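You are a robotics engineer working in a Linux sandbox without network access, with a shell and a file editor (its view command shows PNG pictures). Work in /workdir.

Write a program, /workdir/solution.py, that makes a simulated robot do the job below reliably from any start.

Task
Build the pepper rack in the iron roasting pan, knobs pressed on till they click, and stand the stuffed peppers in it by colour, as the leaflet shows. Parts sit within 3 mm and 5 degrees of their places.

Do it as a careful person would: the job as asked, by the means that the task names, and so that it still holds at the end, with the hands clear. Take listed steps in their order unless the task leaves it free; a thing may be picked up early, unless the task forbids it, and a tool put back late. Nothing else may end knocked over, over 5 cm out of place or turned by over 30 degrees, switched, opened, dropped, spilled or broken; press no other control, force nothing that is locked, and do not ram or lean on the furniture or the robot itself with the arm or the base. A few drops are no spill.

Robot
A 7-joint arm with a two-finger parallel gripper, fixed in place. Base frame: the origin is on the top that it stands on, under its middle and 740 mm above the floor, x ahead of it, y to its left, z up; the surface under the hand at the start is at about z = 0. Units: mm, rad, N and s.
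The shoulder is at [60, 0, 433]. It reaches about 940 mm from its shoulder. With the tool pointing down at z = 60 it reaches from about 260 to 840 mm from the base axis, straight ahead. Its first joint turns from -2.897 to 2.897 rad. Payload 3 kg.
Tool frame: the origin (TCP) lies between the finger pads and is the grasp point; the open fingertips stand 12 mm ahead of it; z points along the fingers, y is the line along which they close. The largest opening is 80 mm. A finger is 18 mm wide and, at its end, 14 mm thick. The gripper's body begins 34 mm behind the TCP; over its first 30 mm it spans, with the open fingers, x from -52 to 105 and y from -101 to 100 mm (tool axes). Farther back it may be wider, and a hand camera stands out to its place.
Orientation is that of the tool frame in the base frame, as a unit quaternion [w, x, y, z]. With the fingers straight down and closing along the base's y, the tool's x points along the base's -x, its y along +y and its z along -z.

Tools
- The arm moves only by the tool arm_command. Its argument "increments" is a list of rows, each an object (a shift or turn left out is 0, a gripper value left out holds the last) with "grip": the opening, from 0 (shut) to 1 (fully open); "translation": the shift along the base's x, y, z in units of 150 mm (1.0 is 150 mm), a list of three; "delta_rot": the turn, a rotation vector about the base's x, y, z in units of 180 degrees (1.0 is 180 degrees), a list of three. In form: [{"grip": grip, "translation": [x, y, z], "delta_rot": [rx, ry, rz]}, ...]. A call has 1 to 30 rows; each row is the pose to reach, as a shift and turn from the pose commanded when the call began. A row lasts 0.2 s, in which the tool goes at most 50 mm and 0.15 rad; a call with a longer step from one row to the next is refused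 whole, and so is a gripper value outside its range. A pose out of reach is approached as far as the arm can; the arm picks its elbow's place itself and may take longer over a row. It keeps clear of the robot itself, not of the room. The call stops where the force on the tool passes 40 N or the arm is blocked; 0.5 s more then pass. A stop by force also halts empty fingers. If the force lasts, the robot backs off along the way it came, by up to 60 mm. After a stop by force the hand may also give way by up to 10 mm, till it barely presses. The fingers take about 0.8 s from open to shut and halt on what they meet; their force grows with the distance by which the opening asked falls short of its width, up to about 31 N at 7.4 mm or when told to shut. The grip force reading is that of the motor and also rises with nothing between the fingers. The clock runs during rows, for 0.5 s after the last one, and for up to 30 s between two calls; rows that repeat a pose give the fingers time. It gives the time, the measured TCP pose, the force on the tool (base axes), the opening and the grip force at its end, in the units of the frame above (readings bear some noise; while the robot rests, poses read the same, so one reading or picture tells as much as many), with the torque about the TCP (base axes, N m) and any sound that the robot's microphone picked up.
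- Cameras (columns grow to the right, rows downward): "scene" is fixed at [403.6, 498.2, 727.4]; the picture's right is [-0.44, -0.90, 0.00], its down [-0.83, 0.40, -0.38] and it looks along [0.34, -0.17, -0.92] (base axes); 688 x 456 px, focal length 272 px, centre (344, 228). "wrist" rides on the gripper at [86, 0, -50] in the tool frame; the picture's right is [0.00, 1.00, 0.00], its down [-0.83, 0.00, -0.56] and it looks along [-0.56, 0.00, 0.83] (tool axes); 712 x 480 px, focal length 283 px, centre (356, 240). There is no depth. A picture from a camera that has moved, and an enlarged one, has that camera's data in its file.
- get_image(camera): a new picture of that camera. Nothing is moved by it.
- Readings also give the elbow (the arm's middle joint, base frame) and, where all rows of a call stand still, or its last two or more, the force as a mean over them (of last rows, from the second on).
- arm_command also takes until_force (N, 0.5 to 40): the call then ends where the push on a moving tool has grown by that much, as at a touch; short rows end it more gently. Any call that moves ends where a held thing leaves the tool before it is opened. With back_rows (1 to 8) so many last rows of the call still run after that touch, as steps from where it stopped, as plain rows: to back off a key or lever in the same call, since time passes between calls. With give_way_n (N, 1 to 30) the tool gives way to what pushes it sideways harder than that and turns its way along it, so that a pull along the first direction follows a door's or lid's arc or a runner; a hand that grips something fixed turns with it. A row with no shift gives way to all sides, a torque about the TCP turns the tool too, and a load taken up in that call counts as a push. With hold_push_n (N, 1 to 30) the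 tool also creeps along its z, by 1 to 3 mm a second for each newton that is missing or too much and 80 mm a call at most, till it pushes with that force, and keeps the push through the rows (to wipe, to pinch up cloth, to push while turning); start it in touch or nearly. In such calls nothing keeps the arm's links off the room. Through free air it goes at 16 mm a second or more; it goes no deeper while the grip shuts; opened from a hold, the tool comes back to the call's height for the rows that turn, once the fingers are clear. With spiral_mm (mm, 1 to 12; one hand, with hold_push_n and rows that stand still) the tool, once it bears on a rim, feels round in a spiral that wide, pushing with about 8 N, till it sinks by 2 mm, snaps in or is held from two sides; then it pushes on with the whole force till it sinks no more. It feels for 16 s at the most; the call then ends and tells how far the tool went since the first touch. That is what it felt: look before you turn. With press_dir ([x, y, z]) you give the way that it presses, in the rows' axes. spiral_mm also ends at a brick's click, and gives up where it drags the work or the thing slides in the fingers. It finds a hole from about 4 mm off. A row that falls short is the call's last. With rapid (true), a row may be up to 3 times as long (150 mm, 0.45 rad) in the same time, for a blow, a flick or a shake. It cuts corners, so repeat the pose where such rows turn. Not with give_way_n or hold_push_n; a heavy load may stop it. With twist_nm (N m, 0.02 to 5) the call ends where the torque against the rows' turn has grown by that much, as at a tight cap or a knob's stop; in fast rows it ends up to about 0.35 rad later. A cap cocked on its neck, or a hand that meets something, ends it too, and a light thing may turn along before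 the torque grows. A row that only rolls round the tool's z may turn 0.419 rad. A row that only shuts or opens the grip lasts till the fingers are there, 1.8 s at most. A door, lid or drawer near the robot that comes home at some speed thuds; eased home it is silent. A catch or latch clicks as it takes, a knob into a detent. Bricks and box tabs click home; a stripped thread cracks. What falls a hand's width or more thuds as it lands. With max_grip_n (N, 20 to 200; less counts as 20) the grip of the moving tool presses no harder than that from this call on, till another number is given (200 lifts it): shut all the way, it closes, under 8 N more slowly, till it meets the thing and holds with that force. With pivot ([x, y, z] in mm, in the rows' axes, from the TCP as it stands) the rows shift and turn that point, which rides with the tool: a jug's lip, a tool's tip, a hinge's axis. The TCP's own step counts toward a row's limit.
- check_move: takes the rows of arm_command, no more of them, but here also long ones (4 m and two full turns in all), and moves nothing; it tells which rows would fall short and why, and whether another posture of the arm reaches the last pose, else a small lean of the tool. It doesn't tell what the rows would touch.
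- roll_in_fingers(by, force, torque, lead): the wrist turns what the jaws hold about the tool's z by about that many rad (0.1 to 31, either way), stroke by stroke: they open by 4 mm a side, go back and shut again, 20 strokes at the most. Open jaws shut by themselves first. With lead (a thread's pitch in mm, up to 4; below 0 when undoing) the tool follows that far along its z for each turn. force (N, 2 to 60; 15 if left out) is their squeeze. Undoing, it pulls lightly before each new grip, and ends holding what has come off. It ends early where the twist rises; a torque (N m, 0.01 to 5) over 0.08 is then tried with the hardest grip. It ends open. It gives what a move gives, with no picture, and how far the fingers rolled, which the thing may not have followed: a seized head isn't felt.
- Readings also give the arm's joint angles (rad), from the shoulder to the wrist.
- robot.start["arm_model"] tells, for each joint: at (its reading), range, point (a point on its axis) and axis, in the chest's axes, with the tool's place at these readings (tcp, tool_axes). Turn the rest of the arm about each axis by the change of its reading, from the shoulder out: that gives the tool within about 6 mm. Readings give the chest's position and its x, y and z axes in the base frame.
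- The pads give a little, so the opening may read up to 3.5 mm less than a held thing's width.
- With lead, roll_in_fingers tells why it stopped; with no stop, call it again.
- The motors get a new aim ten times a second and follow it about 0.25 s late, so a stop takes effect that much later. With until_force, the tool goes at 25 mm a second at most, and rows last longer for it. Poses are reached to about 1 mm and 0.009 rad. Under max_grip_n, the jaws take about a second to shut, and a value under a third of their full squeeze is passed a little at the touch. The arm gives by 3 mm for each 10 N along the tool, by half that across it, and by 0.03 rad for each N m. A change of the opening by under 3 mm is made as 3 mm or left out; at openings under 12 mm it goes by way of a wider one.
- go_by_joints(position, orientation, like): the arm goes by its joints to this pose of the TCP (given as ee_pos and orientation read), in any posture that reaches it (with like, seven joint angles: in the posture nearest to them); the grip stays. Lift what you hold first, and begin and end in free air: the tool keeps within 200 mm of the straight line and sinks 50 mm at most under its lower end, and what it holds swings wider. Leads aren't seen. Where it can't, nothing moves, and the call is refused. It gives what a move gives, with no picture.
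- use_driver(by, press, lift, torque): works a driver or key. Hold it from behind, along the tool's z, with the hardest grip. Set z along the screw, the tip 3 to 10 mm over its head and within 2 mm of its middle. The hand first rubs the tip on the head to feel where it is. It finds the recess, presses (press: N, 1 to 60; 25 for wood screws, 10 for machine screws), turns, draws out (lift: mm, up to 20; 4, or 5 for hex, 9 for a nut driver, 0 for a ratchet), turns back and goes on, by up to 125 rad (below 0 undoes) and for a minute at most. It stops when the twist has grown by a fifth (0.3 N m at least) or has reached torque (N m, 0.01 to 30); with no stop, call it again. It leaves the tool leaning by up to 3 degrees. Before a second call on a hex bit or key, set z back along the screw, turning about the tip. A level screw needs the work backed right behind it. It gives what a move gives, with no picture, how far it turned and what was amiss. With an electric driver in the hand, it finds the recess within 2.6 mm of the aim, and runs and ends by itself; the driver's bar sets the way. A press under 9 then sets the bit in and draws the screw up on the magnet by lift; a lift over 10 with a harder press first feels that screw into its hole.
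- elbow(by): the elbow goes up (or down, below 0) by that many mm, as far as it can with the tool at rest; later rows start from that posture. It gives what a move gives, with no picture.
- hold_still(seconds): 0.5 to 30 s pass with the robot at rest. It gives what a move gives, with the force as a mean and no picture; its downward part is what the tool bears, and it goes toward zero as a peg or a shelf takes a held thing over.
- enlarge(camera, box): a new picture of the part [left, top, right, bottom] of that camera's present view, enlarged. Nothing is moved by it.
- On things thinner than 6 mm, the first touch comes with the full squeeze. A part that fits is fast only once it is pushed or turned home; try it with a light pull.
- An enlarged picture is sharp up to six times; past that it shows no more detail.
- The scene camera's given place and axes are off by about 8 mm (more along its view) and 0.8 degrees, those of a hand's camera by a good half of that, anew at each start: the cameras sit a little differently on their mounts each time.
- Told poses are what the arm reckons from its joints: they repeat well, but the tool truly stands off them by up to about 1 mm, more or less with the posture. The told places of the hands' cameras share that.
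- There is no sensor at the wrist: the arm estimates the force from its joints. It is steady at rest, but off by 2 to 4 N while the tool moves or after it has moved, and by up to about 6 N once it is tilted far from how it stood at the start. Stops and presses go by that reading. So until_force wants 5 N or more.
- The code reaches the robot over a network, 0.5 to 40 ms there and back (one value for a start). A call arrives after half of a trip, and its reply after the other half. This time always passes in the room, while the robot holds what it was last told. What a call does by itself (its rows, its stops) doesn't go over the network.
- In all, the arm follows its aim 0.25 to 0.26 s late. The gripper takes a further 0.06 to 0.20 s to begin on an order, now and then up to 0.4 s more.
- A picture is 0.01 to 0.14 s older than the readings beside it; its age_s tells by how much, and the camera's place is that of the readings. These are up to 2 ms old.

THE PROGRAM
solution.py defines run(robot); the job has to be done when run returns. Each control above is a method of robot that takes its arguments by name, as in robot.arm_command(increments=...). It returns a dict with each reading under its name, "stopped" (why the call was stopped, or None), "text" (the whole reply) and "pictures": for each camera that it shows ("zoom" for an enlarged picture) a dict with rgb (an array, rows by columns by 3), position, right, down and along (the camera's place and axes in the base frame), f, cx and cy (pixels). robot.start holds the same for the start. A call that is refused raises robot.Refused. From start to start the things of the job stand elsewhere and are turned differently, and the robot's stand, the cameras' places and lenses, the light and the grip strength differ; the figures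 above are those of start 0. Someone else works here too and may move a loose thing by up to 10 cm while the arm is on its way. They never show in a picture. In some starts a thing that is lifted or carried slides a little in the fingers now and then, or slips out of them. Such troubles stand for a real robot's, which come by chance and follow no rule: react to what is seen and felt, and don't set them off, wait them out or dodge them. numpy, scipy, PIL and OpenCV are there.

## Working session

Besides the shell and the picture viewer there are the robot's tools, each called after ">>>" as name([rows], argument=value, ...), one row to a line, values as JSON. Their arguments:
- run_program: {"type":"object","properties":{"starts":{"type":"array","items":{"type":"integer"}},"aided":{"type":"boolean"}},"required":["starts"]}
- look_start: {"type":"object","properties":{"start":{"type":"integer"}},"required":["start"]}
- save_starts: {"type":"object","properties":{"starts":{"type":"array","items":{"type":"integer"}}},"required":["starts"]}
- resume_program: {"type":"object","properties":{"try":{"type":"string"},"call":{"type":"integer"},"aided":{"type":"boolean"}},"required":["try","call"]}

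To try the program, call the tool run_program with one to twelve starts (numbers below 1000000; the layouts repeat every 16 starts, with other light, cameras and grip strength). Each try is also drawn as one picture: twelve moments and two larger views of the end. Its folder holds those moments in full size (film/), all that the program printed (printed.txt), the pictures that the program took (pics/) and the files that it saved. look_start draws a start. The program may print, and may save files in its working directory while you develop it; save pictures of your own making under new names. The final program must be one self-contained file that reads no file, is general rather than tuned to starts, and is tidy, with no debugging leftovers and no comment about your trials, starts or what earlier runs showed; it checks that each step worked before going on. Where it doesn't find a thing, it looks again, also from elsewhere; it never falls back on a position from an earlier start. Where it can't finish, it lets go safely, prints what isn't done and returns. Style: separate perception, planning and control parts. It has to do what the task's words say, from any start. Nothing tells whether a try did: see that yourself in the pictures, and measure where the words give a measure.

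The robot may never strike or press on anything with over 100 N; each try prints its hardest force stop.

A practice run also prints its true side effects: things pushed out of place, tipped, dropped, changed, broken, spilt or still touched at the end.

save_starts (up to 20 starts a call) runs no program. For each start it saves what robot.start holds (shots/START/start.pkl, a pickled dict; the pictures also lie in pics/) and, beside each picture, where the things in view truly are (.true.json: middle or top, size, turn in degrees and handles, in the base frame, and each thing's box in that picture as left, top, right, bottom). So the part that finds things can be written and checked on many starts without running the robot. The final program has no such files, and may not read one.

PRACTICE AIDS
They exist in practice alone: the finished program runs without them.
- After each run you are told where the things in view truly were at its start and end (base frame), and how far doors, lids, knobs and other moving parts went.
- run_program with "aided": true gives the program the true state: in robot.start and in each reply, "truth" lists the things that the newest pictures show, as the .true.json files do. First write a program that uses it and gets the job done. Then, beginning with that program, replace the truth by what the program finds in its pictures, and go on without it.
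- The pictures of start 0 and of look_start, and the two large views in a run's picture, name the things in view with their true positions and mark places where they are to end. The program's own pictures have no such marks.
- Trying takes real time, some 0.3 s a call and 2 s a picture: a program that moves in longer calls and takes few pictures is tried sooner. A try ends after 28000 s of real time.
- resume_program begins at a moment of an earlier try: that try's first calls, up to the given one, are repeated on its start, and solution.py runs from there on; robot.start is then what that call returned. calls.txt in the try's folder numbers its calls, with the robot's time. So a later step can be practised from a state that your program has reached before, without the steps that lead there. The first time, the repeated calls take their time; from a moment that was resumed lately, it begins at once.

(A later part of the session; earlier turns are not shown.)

```bash
cd /workdir && ls && wc -l src/*.py && cat mk.sh && cat src/00_head.py src/10_geometry.py src/20_things.py
```

```text
__pycache__
dev
m0.png
m1.png
m2.png
m3.png
mk.sh
mont.py
pics
runs
shots
solution.py
src
src_v1
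src_v2
src_v3
src_v4
src_v5
start0
   25 src/00_head.py
  146 src/10_geometry.py
  474 src/20_things.py
  367 src/30_perception.py
  304 src/40_planning.py
  206 src/50_control.py
  461 src/60_job.py
 1983 total
#!/bin/bash
cd /workdir; cat src/*.py "$@" > solution.py; python -m py_compile solution.py && wc -l solution.py
"""Build the pepper rack in the roasting pan and stand the stuffed peppers in it.

The leaflet's steps: two legs into the pan's slots, the holed plate onto their pins, a knob pressed
onto each pin, then the yellow peppers into the middle row, the green ones into the inner holes of
the outer rows and the red ones into the corners.

Units are mm, rad and N. A pose is a 4x4 matrix, in the base frame unless it is said otherwise.
Parts of the program: geometry, the things of the job, perception, planning, control, the job.
"""
import copy
from collections import Counter
from dataclasses import dataclass, field
from itertools import chain, islice, product

import cv2
import numpy as np
from scipy import ndimage
from scipy.optimize import least_squares, linear_sum_assignment
from scipy.spatial.transform import Rotation


class Setback(Exception):
    """A step did not work out; it may be tried again after a fresh look."""


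# ======================================================================================= geometry

inverse = np.linalg.inv
norm = np.linalg.norm
POINTING_DOWN = np.diag([-1.0, 1.0, -1.0])


def frame(position=(0, 0, 0), turn=(0, 0, 0)):
    """The pose with this origin and rotation vector."""
    pose = np.eye(4)
    pose[:3, :3] = Rotation.from_rotvec(turn).as_matrix()
    pose[:3, 3] = position
    return pose


def level(x=0.0, y=0.0, z=0.0, yaw=0.0):
    """An upright pose."""
    return frame((x, y, z), (0, 0, yaw))


def raised(pose, height):
    return level(z=height) @ pose


def turn_about(height, turn):
    """A turn about a point of the z axis."""
    return frame((0, 0, height), turn) @ level(z=-height)


def transform(pose, points):
    """Points (M, 3) under one pose, or under each of a stack of poses."""
    moved = np.asarray(points, float) @ np.swapaxes(pose[..., :3, :3], -1, -2)
    return moved + (pose[:3, 3] if pose.ndim == 2 else pose[:, None, :3, 3])


def turn_between(start, end):
    """The rotation vector that takes one pose's axes to another's."""
    return Rotation.from_matrix(end[..., :3, :3] @ np.swapaxes(start[..., :3, :3], -1, -2)).as_rotvec()


def nearest(poses, pose):
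    """Of a stack of poses, the one that is turned least from a pose."""
    return poses[norm(turn_between(pose, poses), axis=1).argmin()]


def yaw_of(pose):
    return np.arctan2(pose[1, 0], pose[0, 0])


def tilt_of(pose):
    return np.arccos(np.clip(pose[2, 2], -1, 1))


def tool_pose(position, heading, lean=0.0, roll=0.0):
    """A tool pose, or a stack of them. The hand camera looks towards the heading, and a lean
    below zero raises it."""
    angles = np.stack(np.broadcast_arrays(heading, roll, np.negative(lean)), -1)
    pose = np.zeros(angles.shape[:-1] + (4, 4))
    pose[..., :3, :3] = Rotation.from_euler("ZXY", angles).as_matrix() @ POINTING_DOWN
    pose[..., :3, 3] = position
    pose[..., 3, 3] = 1
    return pose


def tool_angles(pose):
    """Heading, lean and roll of a tool pose, or of a stack of them."""
    return (np.arctan2(-pose[..., 0, 1], pose[..., 1, 1]), np.arctan2(-pose[..., 2, 0], -pose[..., 2, 2]),
            np.arcsin(np.clip(pose[..., 2, 1], -1, 1)))


def wrap(angle, middle=0.0):
    return (angle - middle + np.pi) % (2 * np.pi) - np.pi + middle


def grid(centre, radius, step):
    """The points of a square grid that lie within a circle."""
    ticks = np.arange(-(radius // step), radius // step + 1) * step
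    offsets = np.stack(np.meshgrid(ticks, ticks), -1).reshape(-1, 2)
    return offsets[norm(offsets, axis=1) <= radius] + np.asarray(centre[:2])


def outline(half_x, half_y, corner, z):
    """The vertices of a level rounded rectangle, counter-clockwise."""
    angles = np.linspace(0, 2 * np.pi, 48, endpoint=False) + np.pi / 48
    rays = np.stack([np.cos(angles), np.sin(angles)], 1)
    points = np.sign(rays) * [half_x - corner, half_y - corner] + corner * rays
    return np.c_[points, np.full(len(points), z)]


def circle(radius, z, centre=(0, 0)):
    return outline(radius, radius, radius, z) + [centre[0], centre[1], 0]


def along(loop, count, measure=None):
    """Evenly spaced points on a closed polygon, with their unit tangents. The spacing is taken on
    `measure`, the same polygon in other coordinates, where that is given."""
    measure = loop if measure is None else measure
    lengths = norm(np.roll(measure, -1, 0) - measure, axis=1) + 1e-9
    ends = np.cumsum(lengths)
    stations = (np.arange(count) + 0.5) * ends[-1] / count
    side = np.searchsorted(ends, stations)
    steps = (np.roll(loop, -1, 0) - loop)[side]
    points = loop[side] + steps * (1 - (ends[side] - stations) / lengths[side])[:, None]
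    return points, steps / (norm(steps, axis=1, keepdims=True) + 1e-9)


def turned_body(profile):
    """Surface points of a round body from its (height, radius) profile."""
    return np.concatenate([circle(radius, height) for height, radius in profile])


class Block:
    """A box with rounded upright edges: the stand-in for a solid in tests of clearance."""

    def __init__(self, xs, ys, zs, corner=0.0, pose=np.eye(4)):
        spans = np.sort([xs, ys, zs], axis=1)
        self.half = (spans[:, 1] - spans[:, 0]) / 2
        self.pose = pose @ frame(spans.mean(1))
        self.corner = corner

    def under(self, pose):
        block = copy.copy(self)
        block.pose = pose @ self.pose
        return block

    def distance(self, points):
        local = np.abs((points - self.pose[:3, 3]) @ self.pose[:3, :3]) - self.half
        x, y = local[..., 0] + self.corner, local[..., 1] + self.corner
        side = np.hypot(np.maximum(x, 0), np.maximum(y, 0)) + np.minimum(np.maximum(x, y), 0) - self.corner
        end = local[..., 2]
        return np.hypot(np.maximum(side, 0), np.maximum(end, 0)) + np.minimum(np.maximum(side, end), 0)

    def surface(self, spacing):
        ticks = [np.linspace(-half, half, int(np.ceil(2 * half / spacing)) + 1) for half in self.half]
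        points = np.stack(np.meshgrid(*ticks), -1).reshape(-1, 3)
        points = points[np.isclose(np.abs(points), self.half).any(1)]
        core = np.clip(points[:, :2], self.corner - self.half[:2], self.half[:2] - self.corner)
        beyond = points[:, :2] - core
        points[:, :2] = core + beyond * np.minimum(1, self.corner / (norm(beyond, axis=1, keepdims=True) + 1e-9))
        return transform(self.pose, points)


def post(radius, zs, x=0.0, y=0.0):
    return Block((x - radius, x + radius), (y - radius, y + radius), zs, corner=radius)


# ========================================================================== the things of the job

PAN_FLOOR, PAN_TOP, PLATE_TOP, PIN_X = 5.0, 20.0, 2.7, 114.0
BOARD_TOP, HOLDER_HEIGHT = 8.0, 14.0
RACK_HEIGHT = PAN_FLOOR + 40.0
HOLES = {"yellow": [(-50, 0), (0, 0), (50, 0)],
         "green": [(x, y) for x in (-25, 25) for y in (-44, 44)],
         "red": [(x, y) for x in (-75, 75) for y in (-44, 44)]}
ALL_HOLES = [hole for holes in HOLES.values() for hole in holes]
PEPPER_PROFILE = [(0, 4), (5, 6.3), (10, 8), (20, 10.6), (30, 12.2), (40, 13.3), (50, 14), (60, 14.2),
                  (64, 14), (67, 13), (69, 10.5), (70, 8)]
KNOB_CAP = [(19.5, 13), (21, 14), (27.3, 14), (29, 13.6), (30.4, 12.6), (31.5, 11.2), (32.2, 9.5), (32.4, 8)]
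KNOB_STEM = [(0, 11.9), (19.5, 11.9)]
LOOSE_PLAY = (2, 0.7, 2, 0, 0.12, 0)
TOLERANCE = 3.0

# Cues weigh the logarithms of red, green and blue so that a thing scores higher than what is beside it.
BRIGHT, DARK, STEEL, BLUE = (0.2, 0.3, 0.5), (-0.33, -0.33, -0.33), (-0.5, 0, 1), (0, 0, 1)
REDDISH = (1, -1.5, 0.5)
SKIN_CUES = {"yellow": (0, 1, -1), "red": (1, -1, 0), "green": (-0.75, 1, -0.25)}


class Rim:
    """Sharp edges of a flat face, as level loops in the frame `face` that have the material on their left.
    Edges that run along x get `crowding` times their share of the points."""

    def __init__(self, loops, count, cue, face=np.eye(4), sunk=False, crowding=1):
        samples = [along(loop, count, loop * (crowding, 1, 1)) for loop in loops]
        points, tangents = map(np.concatenate, zip(*samples))
        self.points, self.tangents, self.normal = transform(face, points), tangents @ face[:3, :3].T, face[:3, 2]
        self.cue, self.sunk = cue, sunk

    def trace(self, pose, view):
        """Points and tangents of the edges that show. A hole's far rim merges with its wall."""
        sight = transform(inverse(pose), view.eye) - self.points
        shown = sight @ self.normal > 0.25 * norm(sight, axis=1)
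        if self.sunk:
            shown &= (sight * np.cross(self.tangents, self.normal)).sum(1) < 0.1 * sight @ self.normal
        return self.points[shown], self.tangents[shown]


class Silhouette:
    """The outline of a thing made of convex pieces, each given by its surface points."""

    def __init__(self, pieces, count, cue=None):
        self.pieces, self.count, self.cue = pieces, count, cue

    def trace(self, pose, view):
        pixels = [view.project(transform(pose, piece)).astype(np.float32) for piece in self.pieces]
        corners = [cv2.convexHull(uv, clockwise=True, returnPoints=False)[:, 0] for uv in pixels]
        traced = []
        for own, piece in enumerate(self.pieces):
            points, tangents = along(piece[corners[own]], self.count, pixels[own][corners[own]])
            outer = np.ones(len(points), bool)
            for other in set(range(len(self.pieces))) - {own}:
                polygon = pixels[other][corners[other]]
                outer &= [cv2.pointPolygonTest(polygon, tuple(uv), True) < -1
                          for uv in view.project(transform(pose, points)).tolist()]
            traced.append((points[outer], tangents[outer]))
        return tuple(map(np.concatenate, zip(*traced)))


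class Probes:
    """Pairs of spots, one on a thing and one beside it, by whose contrast it is searched for."""

    def __init__(self, loops, count, gap, cue, scale=0.25, face=np.eye(4)):
        points, tangents = map(np.concatenate, zip(*[along(loop, count) for loop in loops]))
        outward = np.cross(tangents, (0, 0, 1))
        self.spots = np.stack([transform(face, points + side * gap * outward) for side in (-1, 1)])
        self.gap, self.cue, self.scale = gap, cue, scale


@dataclass(eq=False)
class Fallen:
    """How a part that has fallen is searched for and taken: its probes, the turns (degrees, about x and y)
    and heights of its middle that are tried, the moves that leave it looking much the same, its grasps,
    and its pose when it lies on a level top with its weight over the origin."""
    probes: Probes
    tips: list
    heights: range
    lookalikes: list
    grasps: list
    lying: np.ndarray = None


@dataclass(eq=False)
class Grasp:
    """A way to hold a part: the tool's pose in the part's frame, and the fingers' opening before it is taken,
    on it and to let it go. `play` is how far it may shift and turn between the pads; None where that does
    no harm. To ease the hand's lean, it may be let go at a slant and some height, from where it tips into place."""
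    tool: np.ndarray
    opening: float
    width: float
    release: float
    cost: float
    play: tuple
    slant: np.ndarray = None
    lift: float = 0.0

    def placings(self, poses, tool):
        """The poses of the tool, which is at `tool` in the part's frame, that leave the part at these poses."""
        return raised(poses @ (tool if self.slant is None else self.slant @ tool), self.lift)


@dataclass(eq=False)
class Kind:
    """What is known of one kind of thing. Its frame is upright, with the origin at its foot. A part is carried
    `hover` above its place, lined up at the heights of its `pauses` and pushed home to within `home_gap`."""
    name: str
    blocks: list
    pieces: list
    edges: list
    probes: Probes
    rest_height: float = 0.0
    least_merit: float = 0.5
    round: bool = False
    hides_its_edges: bool = False
    all_edges: list = field(default_factory=list)
    fallen: Fallen = None
    grasps: list = field(default_factory=list)
    holder: list = field(default_factory=list)
    hover: float = 70.0
    pauses: tuple = (28.0,)
    squeeze: float = 200.0
    push: float = 10.0
    home_gap: float = 11.0

    @property
    def turns(self):
        """The turns about its upright axis that leave it as it is."""
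        return np.array([level(yaw=yaw) for yaw in np.arange(0, 2 * np.pi - 0.01, np.pi / 12 if self.round else np.pi)])

    @property
    def middle(self):
        heights = np.concatenate(self.pieces)[:, 2]
        return np.array([0, 0, (heights.min() + heights.max()) / 2])


def box_corners(xs, ys, zs):
    return np.array([(x, y, z) for x in xs for y in ys for z in zs], float)


def grasps_at(point, headings, leans, openings, cost=0.0, play=(0.15, 0.15, 1, 0, 0, 0), face=np.eye(4)):
    """Grasps about one point, from above a face; the more the hand leans, the more it costs."""
    return [Grasp(face @ tool_pose(point, np.radians(heading), np.radians(lean)), *openings, cost + abs(lean) / 25, play)
            for heading in headings for lean in leans]


def side_grasps(height, leans, overlap, openings, cost=0.0, play=LOOSE_PLAY, slant=0, lift=0.0):
    """Grasps on a point of a part's axis, with the fingertips `overlap` beyond it."""
    return [Grasp(tool_pose((0, 0, height), 0, np.radians(lean)) @ level(z=overlap - 12), *openings,
                  cost + (abs(lean) - slant) / 40, play,
                  turn_about(17, (0, np.radians(slant) * np.sign(lean), 0)) if slant else None, lift)
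            for lean in leans]


def both_ways(angles):
    return [side * angle for side in (-1, 1) for angle in angles]


def flank(height):
    """A frame on a part's axis whose z points out of the part's side."""
    return frame((0, 0, height), (0, np.pi / 2, 0))


def end_for_end(height):
    return turn_about(height, (np.pi, 0, 0))


def lying(tilt, balance, height):
    """The pose of a part that is tilted (degrees), with a point of its axis at some height over the origin."""
    return frame((0, 0, height), (0, np.radians(tilt), 0)) @ level(z=-balance)


def hole_loops(z):
    return [circle(15.85, z, hole)[::-1] for hole in ALL_HOLES]


def make_pan():
    wall = np.concatenate([outline(134, 79, 11.5, 0), outline(135, 80, 12.4, 16.3), outline(134, 79, 11.4, 18.7),
                           outline(131.8, 76.8, 9.2, 20)])
    blocks = [Block((-135, 135), (-80, 80), (0, PAN_FLOOR), corner=12)]
    for side in (-1, 1):
        blocks += [Block((-135, 135), (72 * side, 80 * side), (0, 20)),
                   Block((104 * side, 135 * side), (-80, 80), (0, 20))]
    return Kind("pan", blocks, [wall], [Silhouette([wall], 160, DARK)],
                Probes([outline(135, 80, 12, 17)], 48, 10, DARK), least_merit=0.3)


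def make_leaflet():
    """An A3 card that leans back on a prop; the origin is the middle of its lower edge. The wall is
    behind it, askew by up to ten degrees."""
    slope = frame(turn=(np.radians(60), 0, 0))
    sheet = outline(210, 148.5, 0.5, 0) + (0, 152.5, 0)
    blocks = [Block((-214, 214), (0, 305), (-25, 3), pose=slope), Block((-214, 214), (120, 200), (0, 200)),
              Block((-214, 214), (45, 120), (0, 75))]
    blocks += [Block((0, 900 * side), (0, 600), (0, 900), pose=level(y=185, yaw=-side * np.radians(10)))
               for side in (-1, 1)]
    return Kind("leaflet", blocks, [transform(slope, sheet)], [Rim([sheet], 140, BRIGHT, slope)],
                Probes([sheet], 48, 18, BRIGHT, face=slope), least_merit=0.3)


def make_leg():
    body = box_corners((-4, 4), (-55, 55), (0, 40))
    pin = turned_body([(40, 4), (55, 4), (60, 1.7)])
    top, side = outline(3.45, 54.4, 0.1, 40), outline(19.4, 54.4, 0.1, 4)
    sides = [flank(20), level(yaw=np.pi) @ flank(20)]
    all_edges = [Rim([top], 70, None, face, crowding=5) for face in (np.eye(4), end_for_end(20))]
    all_edges += [Rim([side], 90, None, face) for face in sides] + [Silhouette([pin], 44), Rim([circle(1.7, 60)], 14, None)]

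    openings, flat, spinning = (28, 8, 24), (0, 0.15, 1, 0, 0, 0.01), (0, 0.15, 1, 0, 0, 0.08)
    grasps = []
    for point, cost in (((0, 0, 35), 0.0), ((0, 0, 43), 0.8), ((0, -25, 36), 1.5), ((0, 25, 36), 1.5)):
        grasps += grasps_at(point, [90], (0, -15, -30, -42, 15), openings, cost, flat)
    grasps += grasps_at((0, 0, 54), range(0, 180, 15), [0], openings, 3.0, spinning)
    grasps += grasps_at((0, 0, 56), range(0, 180, 15), [-15, -30], openings, 3.0, spinning)

    swinging = (2, 0.7, 2, 0, 0.12, 0.06)
    rescuing = side_grasps(53, [*range(-98, -49, 8), 42, 50, 58], 7, (18, 8, 18), 0.0, swinging)
    for overlap, cost in ((4, 2.0), (2.5, 5.0)):
        rescuing += side_grasps(51.5, range(-114, -65, 8), overlap, (18, 8, 18), cost, swinging)
    for shift in (-38, -20, 20, 38):
        for height, leans, cost in ((9, [0], 0.0), (11.5, (0, -15, 15), 1.0), (13, (-30, -42, 25), 1.0)):
            for skew in (0, -0.15, 0.15):
                rescuing += grasps_at((0, shift, height), (-90, 90), leans, (49, 40, 49), cost + abs(shift) / 20 + 20 * abs(skew),
                                      (2, 0.7, 2, abs(skew), 0.12, 0), sides[0] @ frame(turn=(0, skew, 0)))
    tips = [(0, 65), (0, 90), (0, 115), (0, 0), (16, 0), (-16, 0)]
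    fallen = Fallen(Probes([side], 32, 6, STEEL, 0.15, sides[0]), tips, range(4, 50, 10),
                    [end_for_end(20)], grasps + rescuing, lying(90, 20.5, 4))
    return Kind("leg", [Block((-4, 4), (-55, 55), (0, 40)), post(4, (40, 60))], [body, pin],
                [Rim([top], 160, STEEL, crowding=3)], Probes([top], 32, 3.6, STEEL, 0.15), rest_height=BOARD_TOP,
                hides_its_edges=True, all_edges=all_edges, fallen=fallen, grasps=grasps,
                holder=[Block((-10, 10), (-62, 62), (-BOARD_TOP, HOLDER_HEIGHT))])


def make_plate():
    spans = [((-128, 128), (-68, 68), (0, PLATE_TOP))]
    spans += [((-128, 128), (65 * side, 68 * side), (0, 13)) for side in (-1, 1)]
    wide, narrow, play = (80, 68.5, 80), (35, 18.5, 33), (0.5, 0.5, 2, 0.01, 0.02, 0.02)
    grasps = []
    for height, lean, cost in ((3, 0, 0.0), (4, -10, 1.0), (8, 0, 6.0), (12.2, 0, 8.0)):
        grasps += grasps_at((0, 0, height), [90], [lean], wide, cost, play)
    for shift in (-25, 25):
        grasps += grasps_at((shift, 0, 4), [90], (0, -10, -18), narrow, 2.5, play)
    probes = Probes(hole_loops(PLATE_TOP), 5, 7, BLUE)
    fallen = Fallen(probes, [(0, 0), (14, 0), (-14, 0), (0, 10), (0, -10)], range(7, 75, 11), [], grasps)
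    return Kind("plate", [Block(*span) for span in spans], [box_corners(*span) for span in spans],
                [Rim(hole_loops(PLATE_TOP), 32, BLUE, sunk=True)], probes, rest_height=22.0, hides_its_edges=True,
                all_edges=[Rim(hole_loops(PLATE_TOP), 48, None, sunk=True)], fallen=fallen, grasps=grasps,
                holder=[Block((95 * side, 108 * side), (-76, 76), (-22, 0)) for side in (-1, 1)], hover=65.0)


def make_knob():
    pieces = [turned_body(KNOB_CAP), turned_body(KNOB_STEM)]
    bore = Rim([circle(4.2, 0)[::-1]], 24, BRIGHT, end_for_end(0))
    grasps = grasps_at((0, 0, 25), [0], (0, -12, -24, -36), (46, 27, 40))
    rescuing = grasps_at((0, 0, 4), (-90, 90), [0], (44, 32, 42), 2.0, LOOSE_PLAY, flank(16))
    for slant in (0, 20):
        rescuing += side_grasps(24, both_ways(range(36, 110, 12)), 7, (40, 27, 38), slant / 20, slant=slant)
        rescuing += side_grasps(8, both_ways(range(126, 180, 12)), 8, (38, 24, 36), slant / 20, slant=slant)
    turns = [(turn, 0, 0) for turn in np.arange(1, 8) * np.pi / 4] + [(0, np.pi / 2, 0), (0, -np.pi / 2, 0)]
    fallen = Fallen(Probes([circle(15, 0)], 12, 7, REDDISH, 0.15, flank(16)), [(0, 90)],
                    range(14, 90, 10), [turn_about(16, turn) for turn in turns], grasps + rescuing, lying(84, 17, 13.6))
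    return Kind("knob", [post(14, (19, 32)), post(12, (0, 19))], pieces, [Silhouette(pieces, 60)],
                Probes([circle(14.5, 27)], 12, 6.5, REDDISH, 0.15), rest_height=BOARD_TOP, round=True,
                all_edges=[Silhouette(pieces, 70), bore], fallen=fallen, grasps=grasps)


def make_pepper():
    body, filling = turned_body(PEPPER_PROFILE), circle(8.3, 68.8)
    section = [(height, side * radius, 0) for side in (-1, 1) for height, radius in PEPPER_PROFILE[::-side]]
    openings = (39, 27, 34)
    grasps = []
    for height, leans, cost in ((62, (0, -12, -24, -32), 0.0), (66, (0, -12, -24, -32), 1.0), (70, (-36, -41), 2.5)):
        grasps += grasps_at((0, 0, height), [0], leans, openings, cost, None)
    rescuing = grasps_at((0, 0, 4), (-90, 90), [0], (80, 69, 78), 4.0, LOOSE_PLAY, flank(35))
    rescuing += side_grasps(56, both_ways(range(36, 122, 12)), 7, openings)
    rescuing += side_grasps(56, both_ways(range(48, 110, 12)), 7, openings, 1.5, slant=28, lift=20.0)
    fallen = Fallen(Probes([np.array(section, float)], 20, 6, None, 0.25, frame(turn=(0, -np.pi / 2, 0))),
                    [(0, 20), (0, 55), (0, 85)], range(12, 95, 10), [end_for_end(38)], grasps + rescuing, lying(86, 45, 13.8))
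    return Kind("pepper", [post(14.3, (40, 66)), post(12, (66, 70)), post(13, (20, 40)), post(10, (0, 20))], [body],
                [Rim([filling], 40, BLUE)], Probes([filling], 12, 3.2, BLUE, 0.5), rest_height=5.0, least_merit=0.3,
                round=True, all_edges=[Silhouette([body], 140), Rim([filling], 60, BLUE)], fallen=fallen, grasps=grasps,
                holder=[post(42, (-5, 30))], hover=85.0, pauses=(52.0, 9.0), squeeze=20.0, push=6.0, home_gap=22.0)


PAN, LEAFLET, LEG, PLATE, KNOB, PEPPER = (make() for make in (make_pan, make_leaflet, make_leg, make_plate,
                                                              make_knob, make_pepper))

# The leaflet's steps: the kind of part, its colour, and its seats in the pan's frame.
STEPS = [(LEG, None, [level(x, 0, PAN_FLOOR) for x in (-PIN_X, PIN_X)]),
         (PLATE, None, [level(0, 0, RACK_HEIGHT)]),
         (KNOB, None, [level(x, 0, RACK_HEIGHT + 3) for x in (-PIN_X, PIN_X)])]
STEPS += [(PEPPER, colour, [level(x, y, PAN_FLOOR) for x, y in holes]) for colour, holes in HOLES.items()]

# The parts board, seen from under the plate's middle with the legs towards -y.
BOARD = Block((-140, 140), (-215, 85), (-BOARD_TOP, 0))

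# The table, and the robot's own platform, column and pole.
STAND = [Block((-195, 149), (-131, 222), (0, 102)), post(82, (0, 420), x=60), post(45, (0, 900), x=-150, y=170)]
STAND_PIECES = [box_corners((-195, 149), (-131, 222), (67, 102)), turned_body([(100, 80), (240, 80)]) + (60, 0, 0)]
TABLE = Block((-2000, 2000), (-2000, 2000), (-200, 0))


def finger_spans(opening):
    """The pads and shanks of the fingers in the tool's frame."""
    spans = []
    for side in (-1, 1):
        face = side * opening / 2
        spans += [((-9, 9), (face, face + side * 14.5), (-8, 12)),
                  ((-9, 9), (face + side * 4, face + side * 18), (-13, -8)),
                  ((-9, 9), (face + side * 6, face + side * 22), (-19, -13)),
                  ((-10, 10), (face + side * 6, face + side * 27), (-36, -19))]
    return spans


HAND = [Block((-22, 22), (-101, 101), (-50, -35), corner=15), Block((-30, 30), (-101, 101), (-100, -50), corner=20),
        Block((-52, -20), (-20, 20), (-88, -43.5)),
        Block((-16, 16), (-17, 17), (-32, -3), pose=frame((86, 0, -50), (0, np.radians(-34), 0))),
        Block((20, 100), (-10, 10), (-110, -70)), post(48, (-250, -100))]


@dataclass(eq=False)
class Thing:
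    kind: Kind
    pose: np.ndarray
    colour: str = None

    @property
    def name(self):
        return f"{self.colour} {self.kind.name}" if self.colour else self.kind.name

    @property
    def middle(self):
        return transform(self.pose, self.kind.middle)

    @property
    def upright(self):
        return tilt_of(self.pose) < 0.01

    def blocks(self):
        return [block.under(self.pose) for block in self.kind.blocks]

    def pieces(self):
        return [transform(self.pose, piece) for piece in self.kind.pieces]


@dataclass(eq=False)
class Spot:
    """A place for a part: a pose in the frame of the thing that it belongs to, else in the base frame."""
    kind: Kind
    offset: np.ndarray
    owner: Thing = None
    colour: str = None

    @property
    def pose(self):
        return self.offset if self.owner is None else self.owner.pose @ self.offset

    @property
    def poses(self):
        return self.pose @ self.kind.turns

    def bears(self, part, above=4.0):
        """Tells whether a part stands on this spot, or up to some height above it."""
        x, y, z = (part.pose - self.pose)[:3, 3]
        turned = norm(turn_between(nearest(self.poses, part.pose), part.pose))
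        return (part.kind is self.kind and np.hypot(x, y) < TOLERANCE and -4 < z < above
                and turned < (0.2 if self.kind.round else 0.08))


@dataclass(eq=False)
class Hold:
    """A part in the fingers, with its pose in the tool's frame as it was taken and as it is now."""
    part: Thing
    grasp: Grasp
    taken: np.ndarray

    def __post_init__(self):
        self.pose = self.taken

    def points(self):
        return np.concatenate([block.under(self.pose).surface(8) for block in self.part.kind.blocks])


class World:
    """Where the program believes that things are."""

    def __init__(self):
        self.forget()

    def forget(self):
        self.pan = None
        self.leaflet = None
        self.steps = []
        self.built = {}
        self.loose = []
        self.lost = []
        self.hold = None
        self.board = None
        self.holders = []
        self.homes = []

    def set_pan(self, pan):
        self.pan = pan
        self.steps = [[Spot(kind, seat, pan, colour) for seat in seats] for kind, colour, seats in STEPS]

    def set_board(self, plate, leg):
        far_side = transform(inverse(plate.pose), leg.middle)[1] > 0
        self.board = level(*plate.pose[:2, 3], BOARD_TOP, yaw_of(plate.pose) + np.pi * far_side)
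        self.holders.append(BOARD.under(self.board))

    @property
    def rack(self):
        """The plate, once it is on its pins."""
        return next((part for part in self.built.values() if part.kind is PLATE), None)

    def open_seats(self):
        """The empty seats of the first step that isn't done."""
        return next(filter(None, ([seat for seat in step if seat not in self.built] for step in self.steps)), [])

    def things(self, *left_out):
        known = [self.pan, self.leaflet, *self.loose, *self.built.values()]
        return [thing for thing in known if thing is not None and thing not in left_out]

    def obstacles(self, *left_out):
        return [TABLE] + STAND + self.holders + [block for thing in self.things(*left_out) for block in thing.blocks()]

    def screens(self, *left_out):
        """The convex pieces that may hide things from a camera."""
        return STAND_PIECES + [piece for thing in self.things(*left_out) for piece in thing.pieces()]

    def supply(self, kind, colour=None):
        return [part for part in self.loose if part.kind is kind and colour in (None, part.colour)]

    def add(self, part):
        """Take note of a part that stands as it was laid out, and of what holds it."""
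        self.loose.append(part)
        self.homes.append(Spot(part.kind, part.pose))
        self.holders += [block.under(part.pose) for block in part.kind.holder]

    def regain(self, part, pose):
        """A lost part has been found. It may stand in a seat, but a knob there has yet to be pressed."""
        self.lost.remove(part)
        part.pose = pose
        for seat in (seat for step in self.steps for seat in step if seat not in self.built):
            if seat.bears(part) and seat.colour == part.colour and part.kind is not KNOB:
                self.built[seat], part.pose = part, seat.pose
                return
        self.loose.append(part)

    def lose(self, part):
        """A part is not where it was believed to be. Its pose stays, as the place to search round."""
        self.loose = [other for other in self.loose if other is not part]
        self.built = {seat: other for seat, other in self.built.items() if other is not part}
        self.lost.append(part)

    def move(self, thing, pose):
        """Take note of a thing's pose. The pan takes the built parts along, and so does the plate beyond its play."""
        if thing is self.rack and norm((pose - self.pan.pose)[:2, 3]) > TOLERANCE:
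            self.move(self.pan, raised(pose, -RACK_HEIGHT))
        thing.pose = pose
        if thing is self.pan:
            for seat, part in self.built.items():
                part.pose = seat.pose

    def aim(self, spot):
        """Where to put a part on a spot. What goes through the plate is aimed halfway between its hole and its place
        in the pan, as the plate has some play."""
        if self.rack is None or spot.owner is not self.pan:
            return spot.pose
        return (spot.pose + raised(self.rack.pose, -RACK_HEIGHT) @ spot.offset) / 2
```

```bash
cd /workdir && cat src/30_perception.py
```

```text
# ===================================================================================== perception

# How far a fitted pose may go from its first guess: shifts along and turns about three axes.
SLIDING = (20, 20, 0, 0, 0, 0.2)
SHIFTING = (20, 20, 0, 0, 0, 0)
NUDGED = (1, 1, 0, 0, 0, 0.02)
TUMBLING = (20, 20, 20, 0.4, 0.4, 0.4)
MOUNT_ERROR = (4, 4, 8, 0.015, 0.015, 0.015)
FIXED = (0, 0, 0, 0, 0, 0)
SKIN_SHADES = {"yellow": (-0.1, -0.25, -1.2), "red": (-0.35, -1.6, -1.5), "green": (-1.4, -1.05, -1.6), None: (0, 0, 0)}


def camera_pose(picture):
    """The told pose of a picture's camera: x right, y down, z along its view."""
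    axes = np.array([picture["right"], picture["down"], picture["along"]], float).T
    return frame(picture["position"], Rotation.from_matrix(axes).as_rotvec())


class Camera:
    def __init__(self, mount):
        self.mount = mount


class View:
    """A picture, with the pose of its camera's carrier and a mask of the parts that can be used."""

    def __init__(self, picture, camera, carrier):
        self.rgb = np.asarray(picture["rgb"], np.uint8)
        self.focal, self.centre = picture["f"], np.array([picture["cx"], picture["cy"]]) - 0.5
        self.camera, self.carrier = camera, carrier
        self.mask = np.zeros(self.rgb.shape[:2], np.uint8)
        self.mask[3:-3, 3:-3] = 1

    @property
    def pose(self):
        return self.carrier @ self.camera.mount

    @property
    def eye(self):
        return self.pose[:3, 3]

    def remounted(self, mount_error):
        view = copy.copy(self)
        view.camera = Camera(self.camera.mount @ mount_error)
        return view

    def project(self, points, mount_error=np.eye(4)):
        local = transform(inverse(self.pose @ mount_error), points)
        return self.centre + self.focal * local[..., :2] / np.maximum(local[..., 2:], 5)

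    def scale_at(self, point):
        """Pixels per mm."""
        return self.focal / max(transform(inverse(self.pose), point)[2], 20)

    def without(self, pieces, above=-np.inf):
        """This view, less what these convex pieces hide of things at or below a height."""
        view = copy.copy(self)
        view.mask = self.mask.copy()
        for piece in pieces:
            if piece[:, 2].max() > above + 2 and (transform(inverse(self.pose), piece)[:, 2] > 5).any():
                pixels = np.clip(self.project(np.maximum(piece, (-np.inf, -np.inf, above))), -2e4, 2e4)
                polygon = cv2.convexHull(pixels.astype(np.int32))
                cv2.fillConvexPoly(view.mask, polygon, 0)
                cv2.polylines(view.mask, [polygon], True, 0, 7)
        return view

    def lookup(self, image, pixels):
        height, width = self.mask.shape
        return image[np.clip(pixels[..., 1] + 0.5, 0, height - 1).astype(int),
                     np.clip(pixels[..., 0] + 0.5, 0, width - 1).astype(int)]

    def shows(self, points):
        return self.lookup(self.mask, self.project(points)) > 0

    def tone(self, cue):
        """The cue's value in each pixel, or NaN where the view can't be used."""
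        tone = np.log(cv2.GaussianBlur(self.rgb.astype(np.float32), (0, 0), 0.7) + 10) @ np.float32(cue)
        return np.where(self.mask > 0, tone, np.float32(np.nan))


@dataclass
class Fit:
    """A fitted pose, the share of the edge points in view that bear it out, the count of those that do so
    strongly less a share of the others, and how far (mm) they leave it free to shift."""
    pose: np.ndarray
    support: float
    evidence: float
    doubt: float
    mount_error: np.ndarray


def match_edge(edge, pose, view, screens, reach):
    """Look across a modelled edge, up to `reach` mm, for the step in the picture that it belongs to.
    Gives the model's points in view, the pixels found for them (NaN: none), the edge's normals and the
    strengths of the steps."""
    points, tangents = edge.trace(pose, view)
    placed = transform(pose, points)
    shown = view.without(screens, placed[:, 2].mean()).shows(placed) if len(points) else []
    if not np.any(shown):
        return np.zeros((0, 3)), np.zeros((0, 2)), np.zeros((0, 2)), np.zeros(0)
    points, tangents, placed = points[shown], tangents[shown], placed[shown]
    pixels = view.project(placed)
    direction = view.project(transform(pose, points + 0.05 * tangents)) - pixels
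    direction /= norm(direction, axis=1, keepdims=True) + 1e-12
    normals = direction[:, ::-1] * (-1, 1)

    span = max(2.0, reach * view.scale_at(placed.mean(0)))
    steps = np.arange(-span - 3, span + 3.01, 0.5)
    profiles = 0
    for aside in (-1, 0, 1):
        spots = np.float32(pixels[:, None] + steps[:, None] * normals[:, None] + aside * direction[:, None])
        profiles += (cv2.remap(view.rgb, spots, None, cv2.INTER_CUBIC, borderMode=cv2.BORDER_REPLICATE) / 255) ** 2.2 / 3
    slopes = ndimage.gaussian_filter1d(profiles, 1.8, axis=1, order=1)
    slopes /= ndimage.gaussian_filter1d(profiles, 8, axis=1) + 0.004
    response = norm(slopes, axis=2) / 1.7 if edge.cue is None else -slopes @ edge.cue
    peaks = (response >= np.roll(response, 1, 1)) & (response > np.roll(response, -1, 1)) & (np.abs(steps) <= span)
    merit = np.where(peaks & (response > 0.012), response * np.exp(-0.5 * (steps / span) ** 2), 0)
    best = np.clip(merit.argmax(1), 1, len(steps) - 2)
    offsets = np.where(merit.max(1) > 0, steps[best], np.nan)

    # The dividing by brightness pulls a peak to its dark side; the plain slope tells where the step is.
    rows = np.arange(len(points))[:, None]
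    plain = ndimage.gaussian_filter1d(profiles, 1.8, axis=1, order=1)
    plain = np.einsum("psc,pc->ps", plain, slopes[rows[:, 0], best])
    near = np.clip(best[:, None] + np.arange(-3, 4), 1, len(steps) - 2)
    top = near[rows[:, 0], plain[rows, near].argmax(1)]
    before, at, after = plain[rows, top[:, None] + (-1, 0, 1)].T
    offsets += steps[top] - steps[best] + np.clip(0.25 * (before - after) / np.minimum(before - 2 * at + after, -1e-12), -0.5, 0.5)
    return points, pixels + offsets[:, None] * normals, normals, merit.max(1)


def fit(edges, guess, views, screens=(), freedom=SLIDING, slack=4.0, pivot=None, mount_freedom=FIXED):
    """Move a pose till its edges lie on those in the views. It shifts along and turns about the axes
    of `pivot` (upright through its origin by default), and may be `slack` mm off at first."""
    pivot = level(*guess[:3, 3]) if pivot is None else pivot
    spread = np.r_[freedom, mount_freedom].astype(float)
    free = spread > 0

    def poses(values):
        change = np.zeros(12)
        change[free] = values * spread[free]
        return pivot @ frame(change[:3], change[3:6]) @ inverse(pivot) @ guess, frame(change[6:9], change[9:])

    def misses(values, matches):
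        pose, mount_error = poses(values)
        return [((view.project(transform(pose, points), mount_error) - found) * normals).sum(1)
                for view, (points, found, normals, _) in matches]

    def residuals(values, matches):
        return np.r_[np.nan_to_num(np.concatenate(misses(values, matches))), 0.5 * values]

    values = np.zeros(free.sum())
    rounds = [slack] + [reach for reach in (8, 4, 2, 1) if reach < slack] + [1]
    for reach in rounds:
        pose, mount_error = poses(values)
        matches = [(view, match_edge(edge, pose, view.remounted(mount_error), screens, reach))
                   for view in views for edge in edges]
        scale = np.mean([view.scale_at(pose[:3, 3]) for view in views])
        solution = least_squares(residuals, values, args=(matches,), loss="cauchy",
                                 f_scale=max(0.5, reach * scale / 4), max_nfev=12)
        values = solution.x
    pose, mount_error = poses(values)
    close = np.concatenate([np.abs(miss) < max(1.0, 0.5 * view.scale_at(pose[:3, 3]))
                            for miss, (view, _) in zip(misses(values, matches), matches)])
    slopes = solution.jac[:len(close)][close]
    deviations = np.sqrt(np.diag(inverse(slopes.T @ slopes + np.eye(len(values))))) * spread[free]
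    strengths = np.concatenate([match[-1] for _, match in matches])
    evidence = (close * np.minimum(1, strengths / 0.06) - 0.3).sum()
    return Fit(pose, close.mean() if len(close) else 0.0, evidence, deviations.max(), mount_error)


def tones_for(probes, views, screens, pose):
    """Each view with its picture of the probes' cue, less what is hidden at the probes' height."""
    height = transform(pose, probes.spots[0])[:, 2].mean()
    return [(view, view.without(screens, height).tone(probes.cue)) for view in views]


def contrast(probes, tones, pose, shifts, stride=1, caution=0.25):
    """How well the probes tell a thing from its surroundings (up to 1), for each level shift of a pose.
    With more caution, a thing that is only partly in view scores less."""
    spots = transform(pose, probes.spots[:, ::stride].reshape(-1, 3))
    total, count = 0.0, caution * len(spots) / 2
    for view, tone in tones:
        to_camera = inverse(view.pose)
        local = np.float32(transform(to_camera, spots)) + np.float32(shifts @ to_camera[:3, :2].T)[:, None]
        pixels = np.float32(view.centre) + view.focal * local[..., :2] / np.maximum(local[..., 2:], 5)
        on, beside = np.split(view.lookup(tone, pixels), 2, axis=1)
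        votes = np.tanh((on - beside) / probes.scale)
        total, count = total + np.nansum(votes, axis=1), count + np.isfinite(votes).sum(1)
    return total / count


def search(probes, views, screens, stance, centres, yaws, count=1, apart=20.0):
    """The best few (score, pose) among a stance turned to each yaw and shifted to each centre."""
    height = transform(stance, probes.spots[0])[:, 2].mean()
    tones = tones_for(probes, views, screens, stance)
    shown = [view.shows(np.c_[centres, np.full(len(centres), height)]) for view in views]
    centres = centres[np.flatnonzero(np.any(shown, axis=0))]
    if not len(centres):
        return []
    candidates = []
    for yaw in yaws:
        turned = level(yaw=yaw) @ stance
        rough = contrast(probes, tones, turned, centres, stride=max(1, probes.spots.shape[1] // 7))
        likely = centres[np.argsort(-rough)[:max(100, len(centres) // 40)]]
        candidates.append(np.c_[contrast(probes, tones, turned, likely), likely, np.full(len(likely), yaw)])
    candidates, best = np.concatenate(candidates), []
    while len(candidates) and len(best) < count:
        score, x, y, yaw = candidates[candidates[:, 0].argmax()]
        best.append((score, level(x, y, 0, yaw) @ stance))
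        candidates = candidates[norm(candidates[:, 1:3] - (x, y), axis=1) > apart]
    return best


def colour_at(views, points):
    """The median logarithms of red, green and blue at these points."""
    samples = np.concatenate([view.lookup(view.rgb, view.project(points))[view.shows(points)] for view in views])
    return np.median(np.log(samples + 10.0), axis=0) if len(samples) else np.zeros(3)


def pepper_colour(views, pose):
    """The skin's colour, judged against the pepper's own pale filling; None if it isn't a pepper's."""
    skin, filling = (colour_at(views, transform(pose, circle(radius, 68))) for radius in (11.5, 4))
    # A sheen on the skin weakens its shade.
    distances = {name: norm(skin - filling - np.outer(np.linspace(0.6, 1.2, 7), shade), axis=1).min()
                 for name, shade in SKIN_SHADES.items()}
    name = min(distances, key=distances.get)
    return name if distances[name] < 0.7 else None


def locate(thing, views, world, slack=4.0, mount_freedom=FIXED):
    """Fit a standing thing near where it is believed to be. Gives the fit and how clearly (up to 1) the
    views show the thing there."""
    kind, screens = thing.kind, world.screens(thing)
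    result = fit(kind.edges, thing.pose, views, screens + thing.pieces() * kind.hides_its_edges,
                 SHIFTING if kind.round else SLIDING, slack, mount_freedom=mount_freedom)
    tones = tones_for(kind.probes, [view.remounted(result.mount_error) for view in views], screens, result.pose)
    return result, contrast(kind.probes, tones, result.pose, np.zeros((1, 2)), caution=0.1)[0]


def recognise_base(base, views, world, slack):
    """The pose of the pan or of the plate on it, if the views show it near where it is believed to be.
    Only a very clear fit changes that belief (for the pan, one of most of its outline), and the nearest counts."""
    borne_out = False
    for reach in sorted({1.0, 3.0, slack}):
        result, _ = locate(base, views, world, reach)
        if result.support > 0.85 and result.doubt < 0.25 and (base.kind is not PAN or result.evidence > 100):
            return result.pose
        shift = norm(transform(result.pose, base.kind.pieces[0]) - base.pieces()[0], axis=1).max()
        borne_out |= result.support > 0.65 and result.doubt < 0.6 and shift < TOLERANCE
    return base.pose if borne_out else None


def recognise(thing, views, world, slack=3.0):
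    """The thing's pose, if the views plainly show it near where it is believed to be."""
    if thing in (world.pan, world.rack):
        return recognise_base(thing, views, world, slack)
    if thing.upright:
        result, clearness = locate(thing, views, world, slack + 1)
        plain = result.support > 0.65 and result.doubt < 0.5 and (clearness > 0.3 or result.support > 0.9)
        if plain and (thing.kind is not PEPPER or pepper_colour(views, result.pose) == thing.colour):
            return result.pose
        if thing.kind is not LEG:
            return None
    result = fit(thing.kind.all_edges, thing.pose, views, world.screens(thing), NUDGED, slack + 1)
    return result.pose if result.support > 0.5 + 0.1 * thing.upright else None


def find(kind, views, world, centre, radius, count=1, mount_freedom=FIXED, foot=None):
    """Up to `count` standing things of a kind within a circle, the clearest first, each with its fit.
    They stand as they were laid out, unless the height of their foot is given."""
    foot = kind.rest_height if foot is None else foot
    gap, size = kind.probes.gap, norm(kind.probes.spots[0, :, :2], axis=1).max()
    # Half a turn is enough: the other half looks the same, or has the leaflet facing away from the robot.
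    yaws = [0.0] if kind.round else np.arctan2(centre[1], centre[0]) - np.arange(0, np.pi, 1.2 * gap / size)
    centres = grid(centre, radius, 0.8 * gap)
    for block in STAND + [block for thing in world.things() for block in thing.blocks()]:
        height = np.clip(block.pose[2, 3], foot + 2, foot + 2 * kind.middle[2])
        centres = centres[block.distance(np.c_[centres, np.full(len(centres), height)]) > 0]
    rated = []
    for score, pose in search(kind.probes, views, world.screens(), level(z=foot), centres, yaws, 2 * count + 2):
        if score > 0.3:
            result, clearness = locate(Thing(kind, pose), views, world, 1.2 * gap, mount_freedom)
            rated.append((clearness * result.support, Thing(kind, result.pose), result))
    found = []
    for merit, thing, result in sorted(rated, key=lambda entry: -entry[0]):
        if kind is PEPPER:
            thing.colour = pepper_colour(views, thing.pose)
        if merit > kind.least_merit and (kind is not PEPPER or thing.colour) \
                and all(block.distance(thing.middle) > 10 for other, _ in found for block in other.blocks()):
            found.append((thing, result))
    return found[:count]


def tidied(kind, pose):
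    """A fitted pose, set upright if it is so within the fit's error. A round part that isn't gets a level y axis."""
    pieces = np.concatenate(kind.pieces) - kind.middle
    yaw = np.arctan2(pose[1, 2], pose[0, 2]) if kind.round else yaw_of(pose)
    tilt = tilt_of(pose) if tilt_of(pose) * norm(pieces, axis=1).max() > 4 else 0.0
    if tilt and not kind.round:
        return pose
    return level(*transform(pose, kind.middle), yaw) @ frame(turn=(0, tilt, 0)) @ frame(-kind.middle)


def above_table(kind, pose):
    return transform(pose, np.concatenate(kind.pieces))[:, 2].min() > -8


def probes_for(part):
    """A part is told by its top, unless it has tipped over."""
    if part.kind is not KNOB and abs(part.pose[2, 0]) < 0.3 < part.pose[2, 2]:
        return part.kind.probes
    probes = copy.copy(part.kind.fallen.probes)
    probes.cue = probes.cue or SKIN_CUES[part.colour]
    return probes


def refit(part, views, world, slack):
    """Fit a part that may lie in any way, from its believed pose and from those that look like it.
    Gives the fit and how clearly (up to 1) the views show the part there."""
    kind, screens = part.kind, world.screens(part)
    freedom = np.multiply(TUMBLING, (1, 1, 1, 1, 1, not kind.round))
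    fits = [fit(kind.all_edges, pose, views, screens, freedom, slack, pose @ frame(kind.middle))
            for pose in [part.pose] + [part.pose @ move for move in kind.fallen.lookalikes]]
    odds = [1.2 if part.upright else 1.0] + [1.0] * len(kind.fallen.lookalikes)
    result = fits[np.argmax([one.evidence * weight * above_table(kind, one.pose) for one, weight in zip(fits, odds)])]
    if kind.round and tilt_of(result.pose) < 0.5:
        standing = level(*transform(result.pose, kind.middle)) @ frame(-kind.middle)
        upright = fit(kind.all_edges, standing, views, screens, (20, 20, 20, 0, 0, 0), 2.0)
        result = upright if upright.evidence > 0.9 * result.evidence else result
    result.pose = tidied(kind, result.pose)
    probes, pose = probes_for(Thing(kind, result.pose, part.colour)), result.pose
    if kind is KNOB:
        pose = frame(transform(pose, kind.middle), (0, np.pi / 2, 0)) @ frame(-kind.middle)
    return result, contrast(probes, tones_for(probes, views, screens, pose), pose, np.zeros((1, 2)))[0]


def find_fallen(part, views, world, centre, radius, ceiling):
    """The likeliest poses, in order, of a part that may lie in any way within a circle and below a ceiling."""
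    kind, screens, candidates = part.kind, world.screens(part), []
    for tip, height in product(kind.fallen.tips, kind.fallen.heights):
        stance = frame((0, 0, height), np.radians([*tip, 0])) @ frame(-kind.middle)
        if height < ceiling and above_table(kind, stance):
            probes = probes_for(Thing(kind, stance, part.colour))
            step = 1.4 * probes.gap / norm(probes.spots[0] - kind.middle, axis=1).max()
            yaws = [0.0] if kind is KNOB else np.arange(0, 2 * np.pi if kind is PEPPER else np.pi, step)
            candidates += search(probes, views, screens, stance, grid(centre, radius, 0.9 * probes.gap), yaws, 3)
    rated, tried = [], [other.middle for other in world.things() if other.kind is kind]
    known = len(tried)
    for score, pose in sorted(candidates, key=lambda candidate: -candidate[0]):
        guess = Thing(kind, pose, part.colour)
        if score > 0.2 and len(tried) < known + 20 and all(norm(guess.middle - other) > 12 for other in tried):
            tried.append(guess.middle)
            result, clearness = refit(guess, views, world, 1.3 * kind.fallen.probes.gap)
            rated.append((result.evidence * (clearness > 0.15), result.pose))
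    return [pose for merit, pose in sorted(rated, key=lambda entry: -entry[0]) if merit > 15]


def fit_in_hand(hold, view):
    """Fit a held part, which may have slid down between the pads, to a view from the hand."""
    tool = view.carrier
    pivot = level(*tool[:3, 3], tool_angles(tool)[0])
    fits = {drop: fit(hold.part.kind.all_edges, raised(tool @ hold.taken, -drop), [view], (), hold.grasp.play, 2.5, pivot)
            for drop in (0, 3, 6, 9)}
    return fits[max(fits, key=lambda drop: fits[drop].evidence * (1 - 0.012 * drop))]
```

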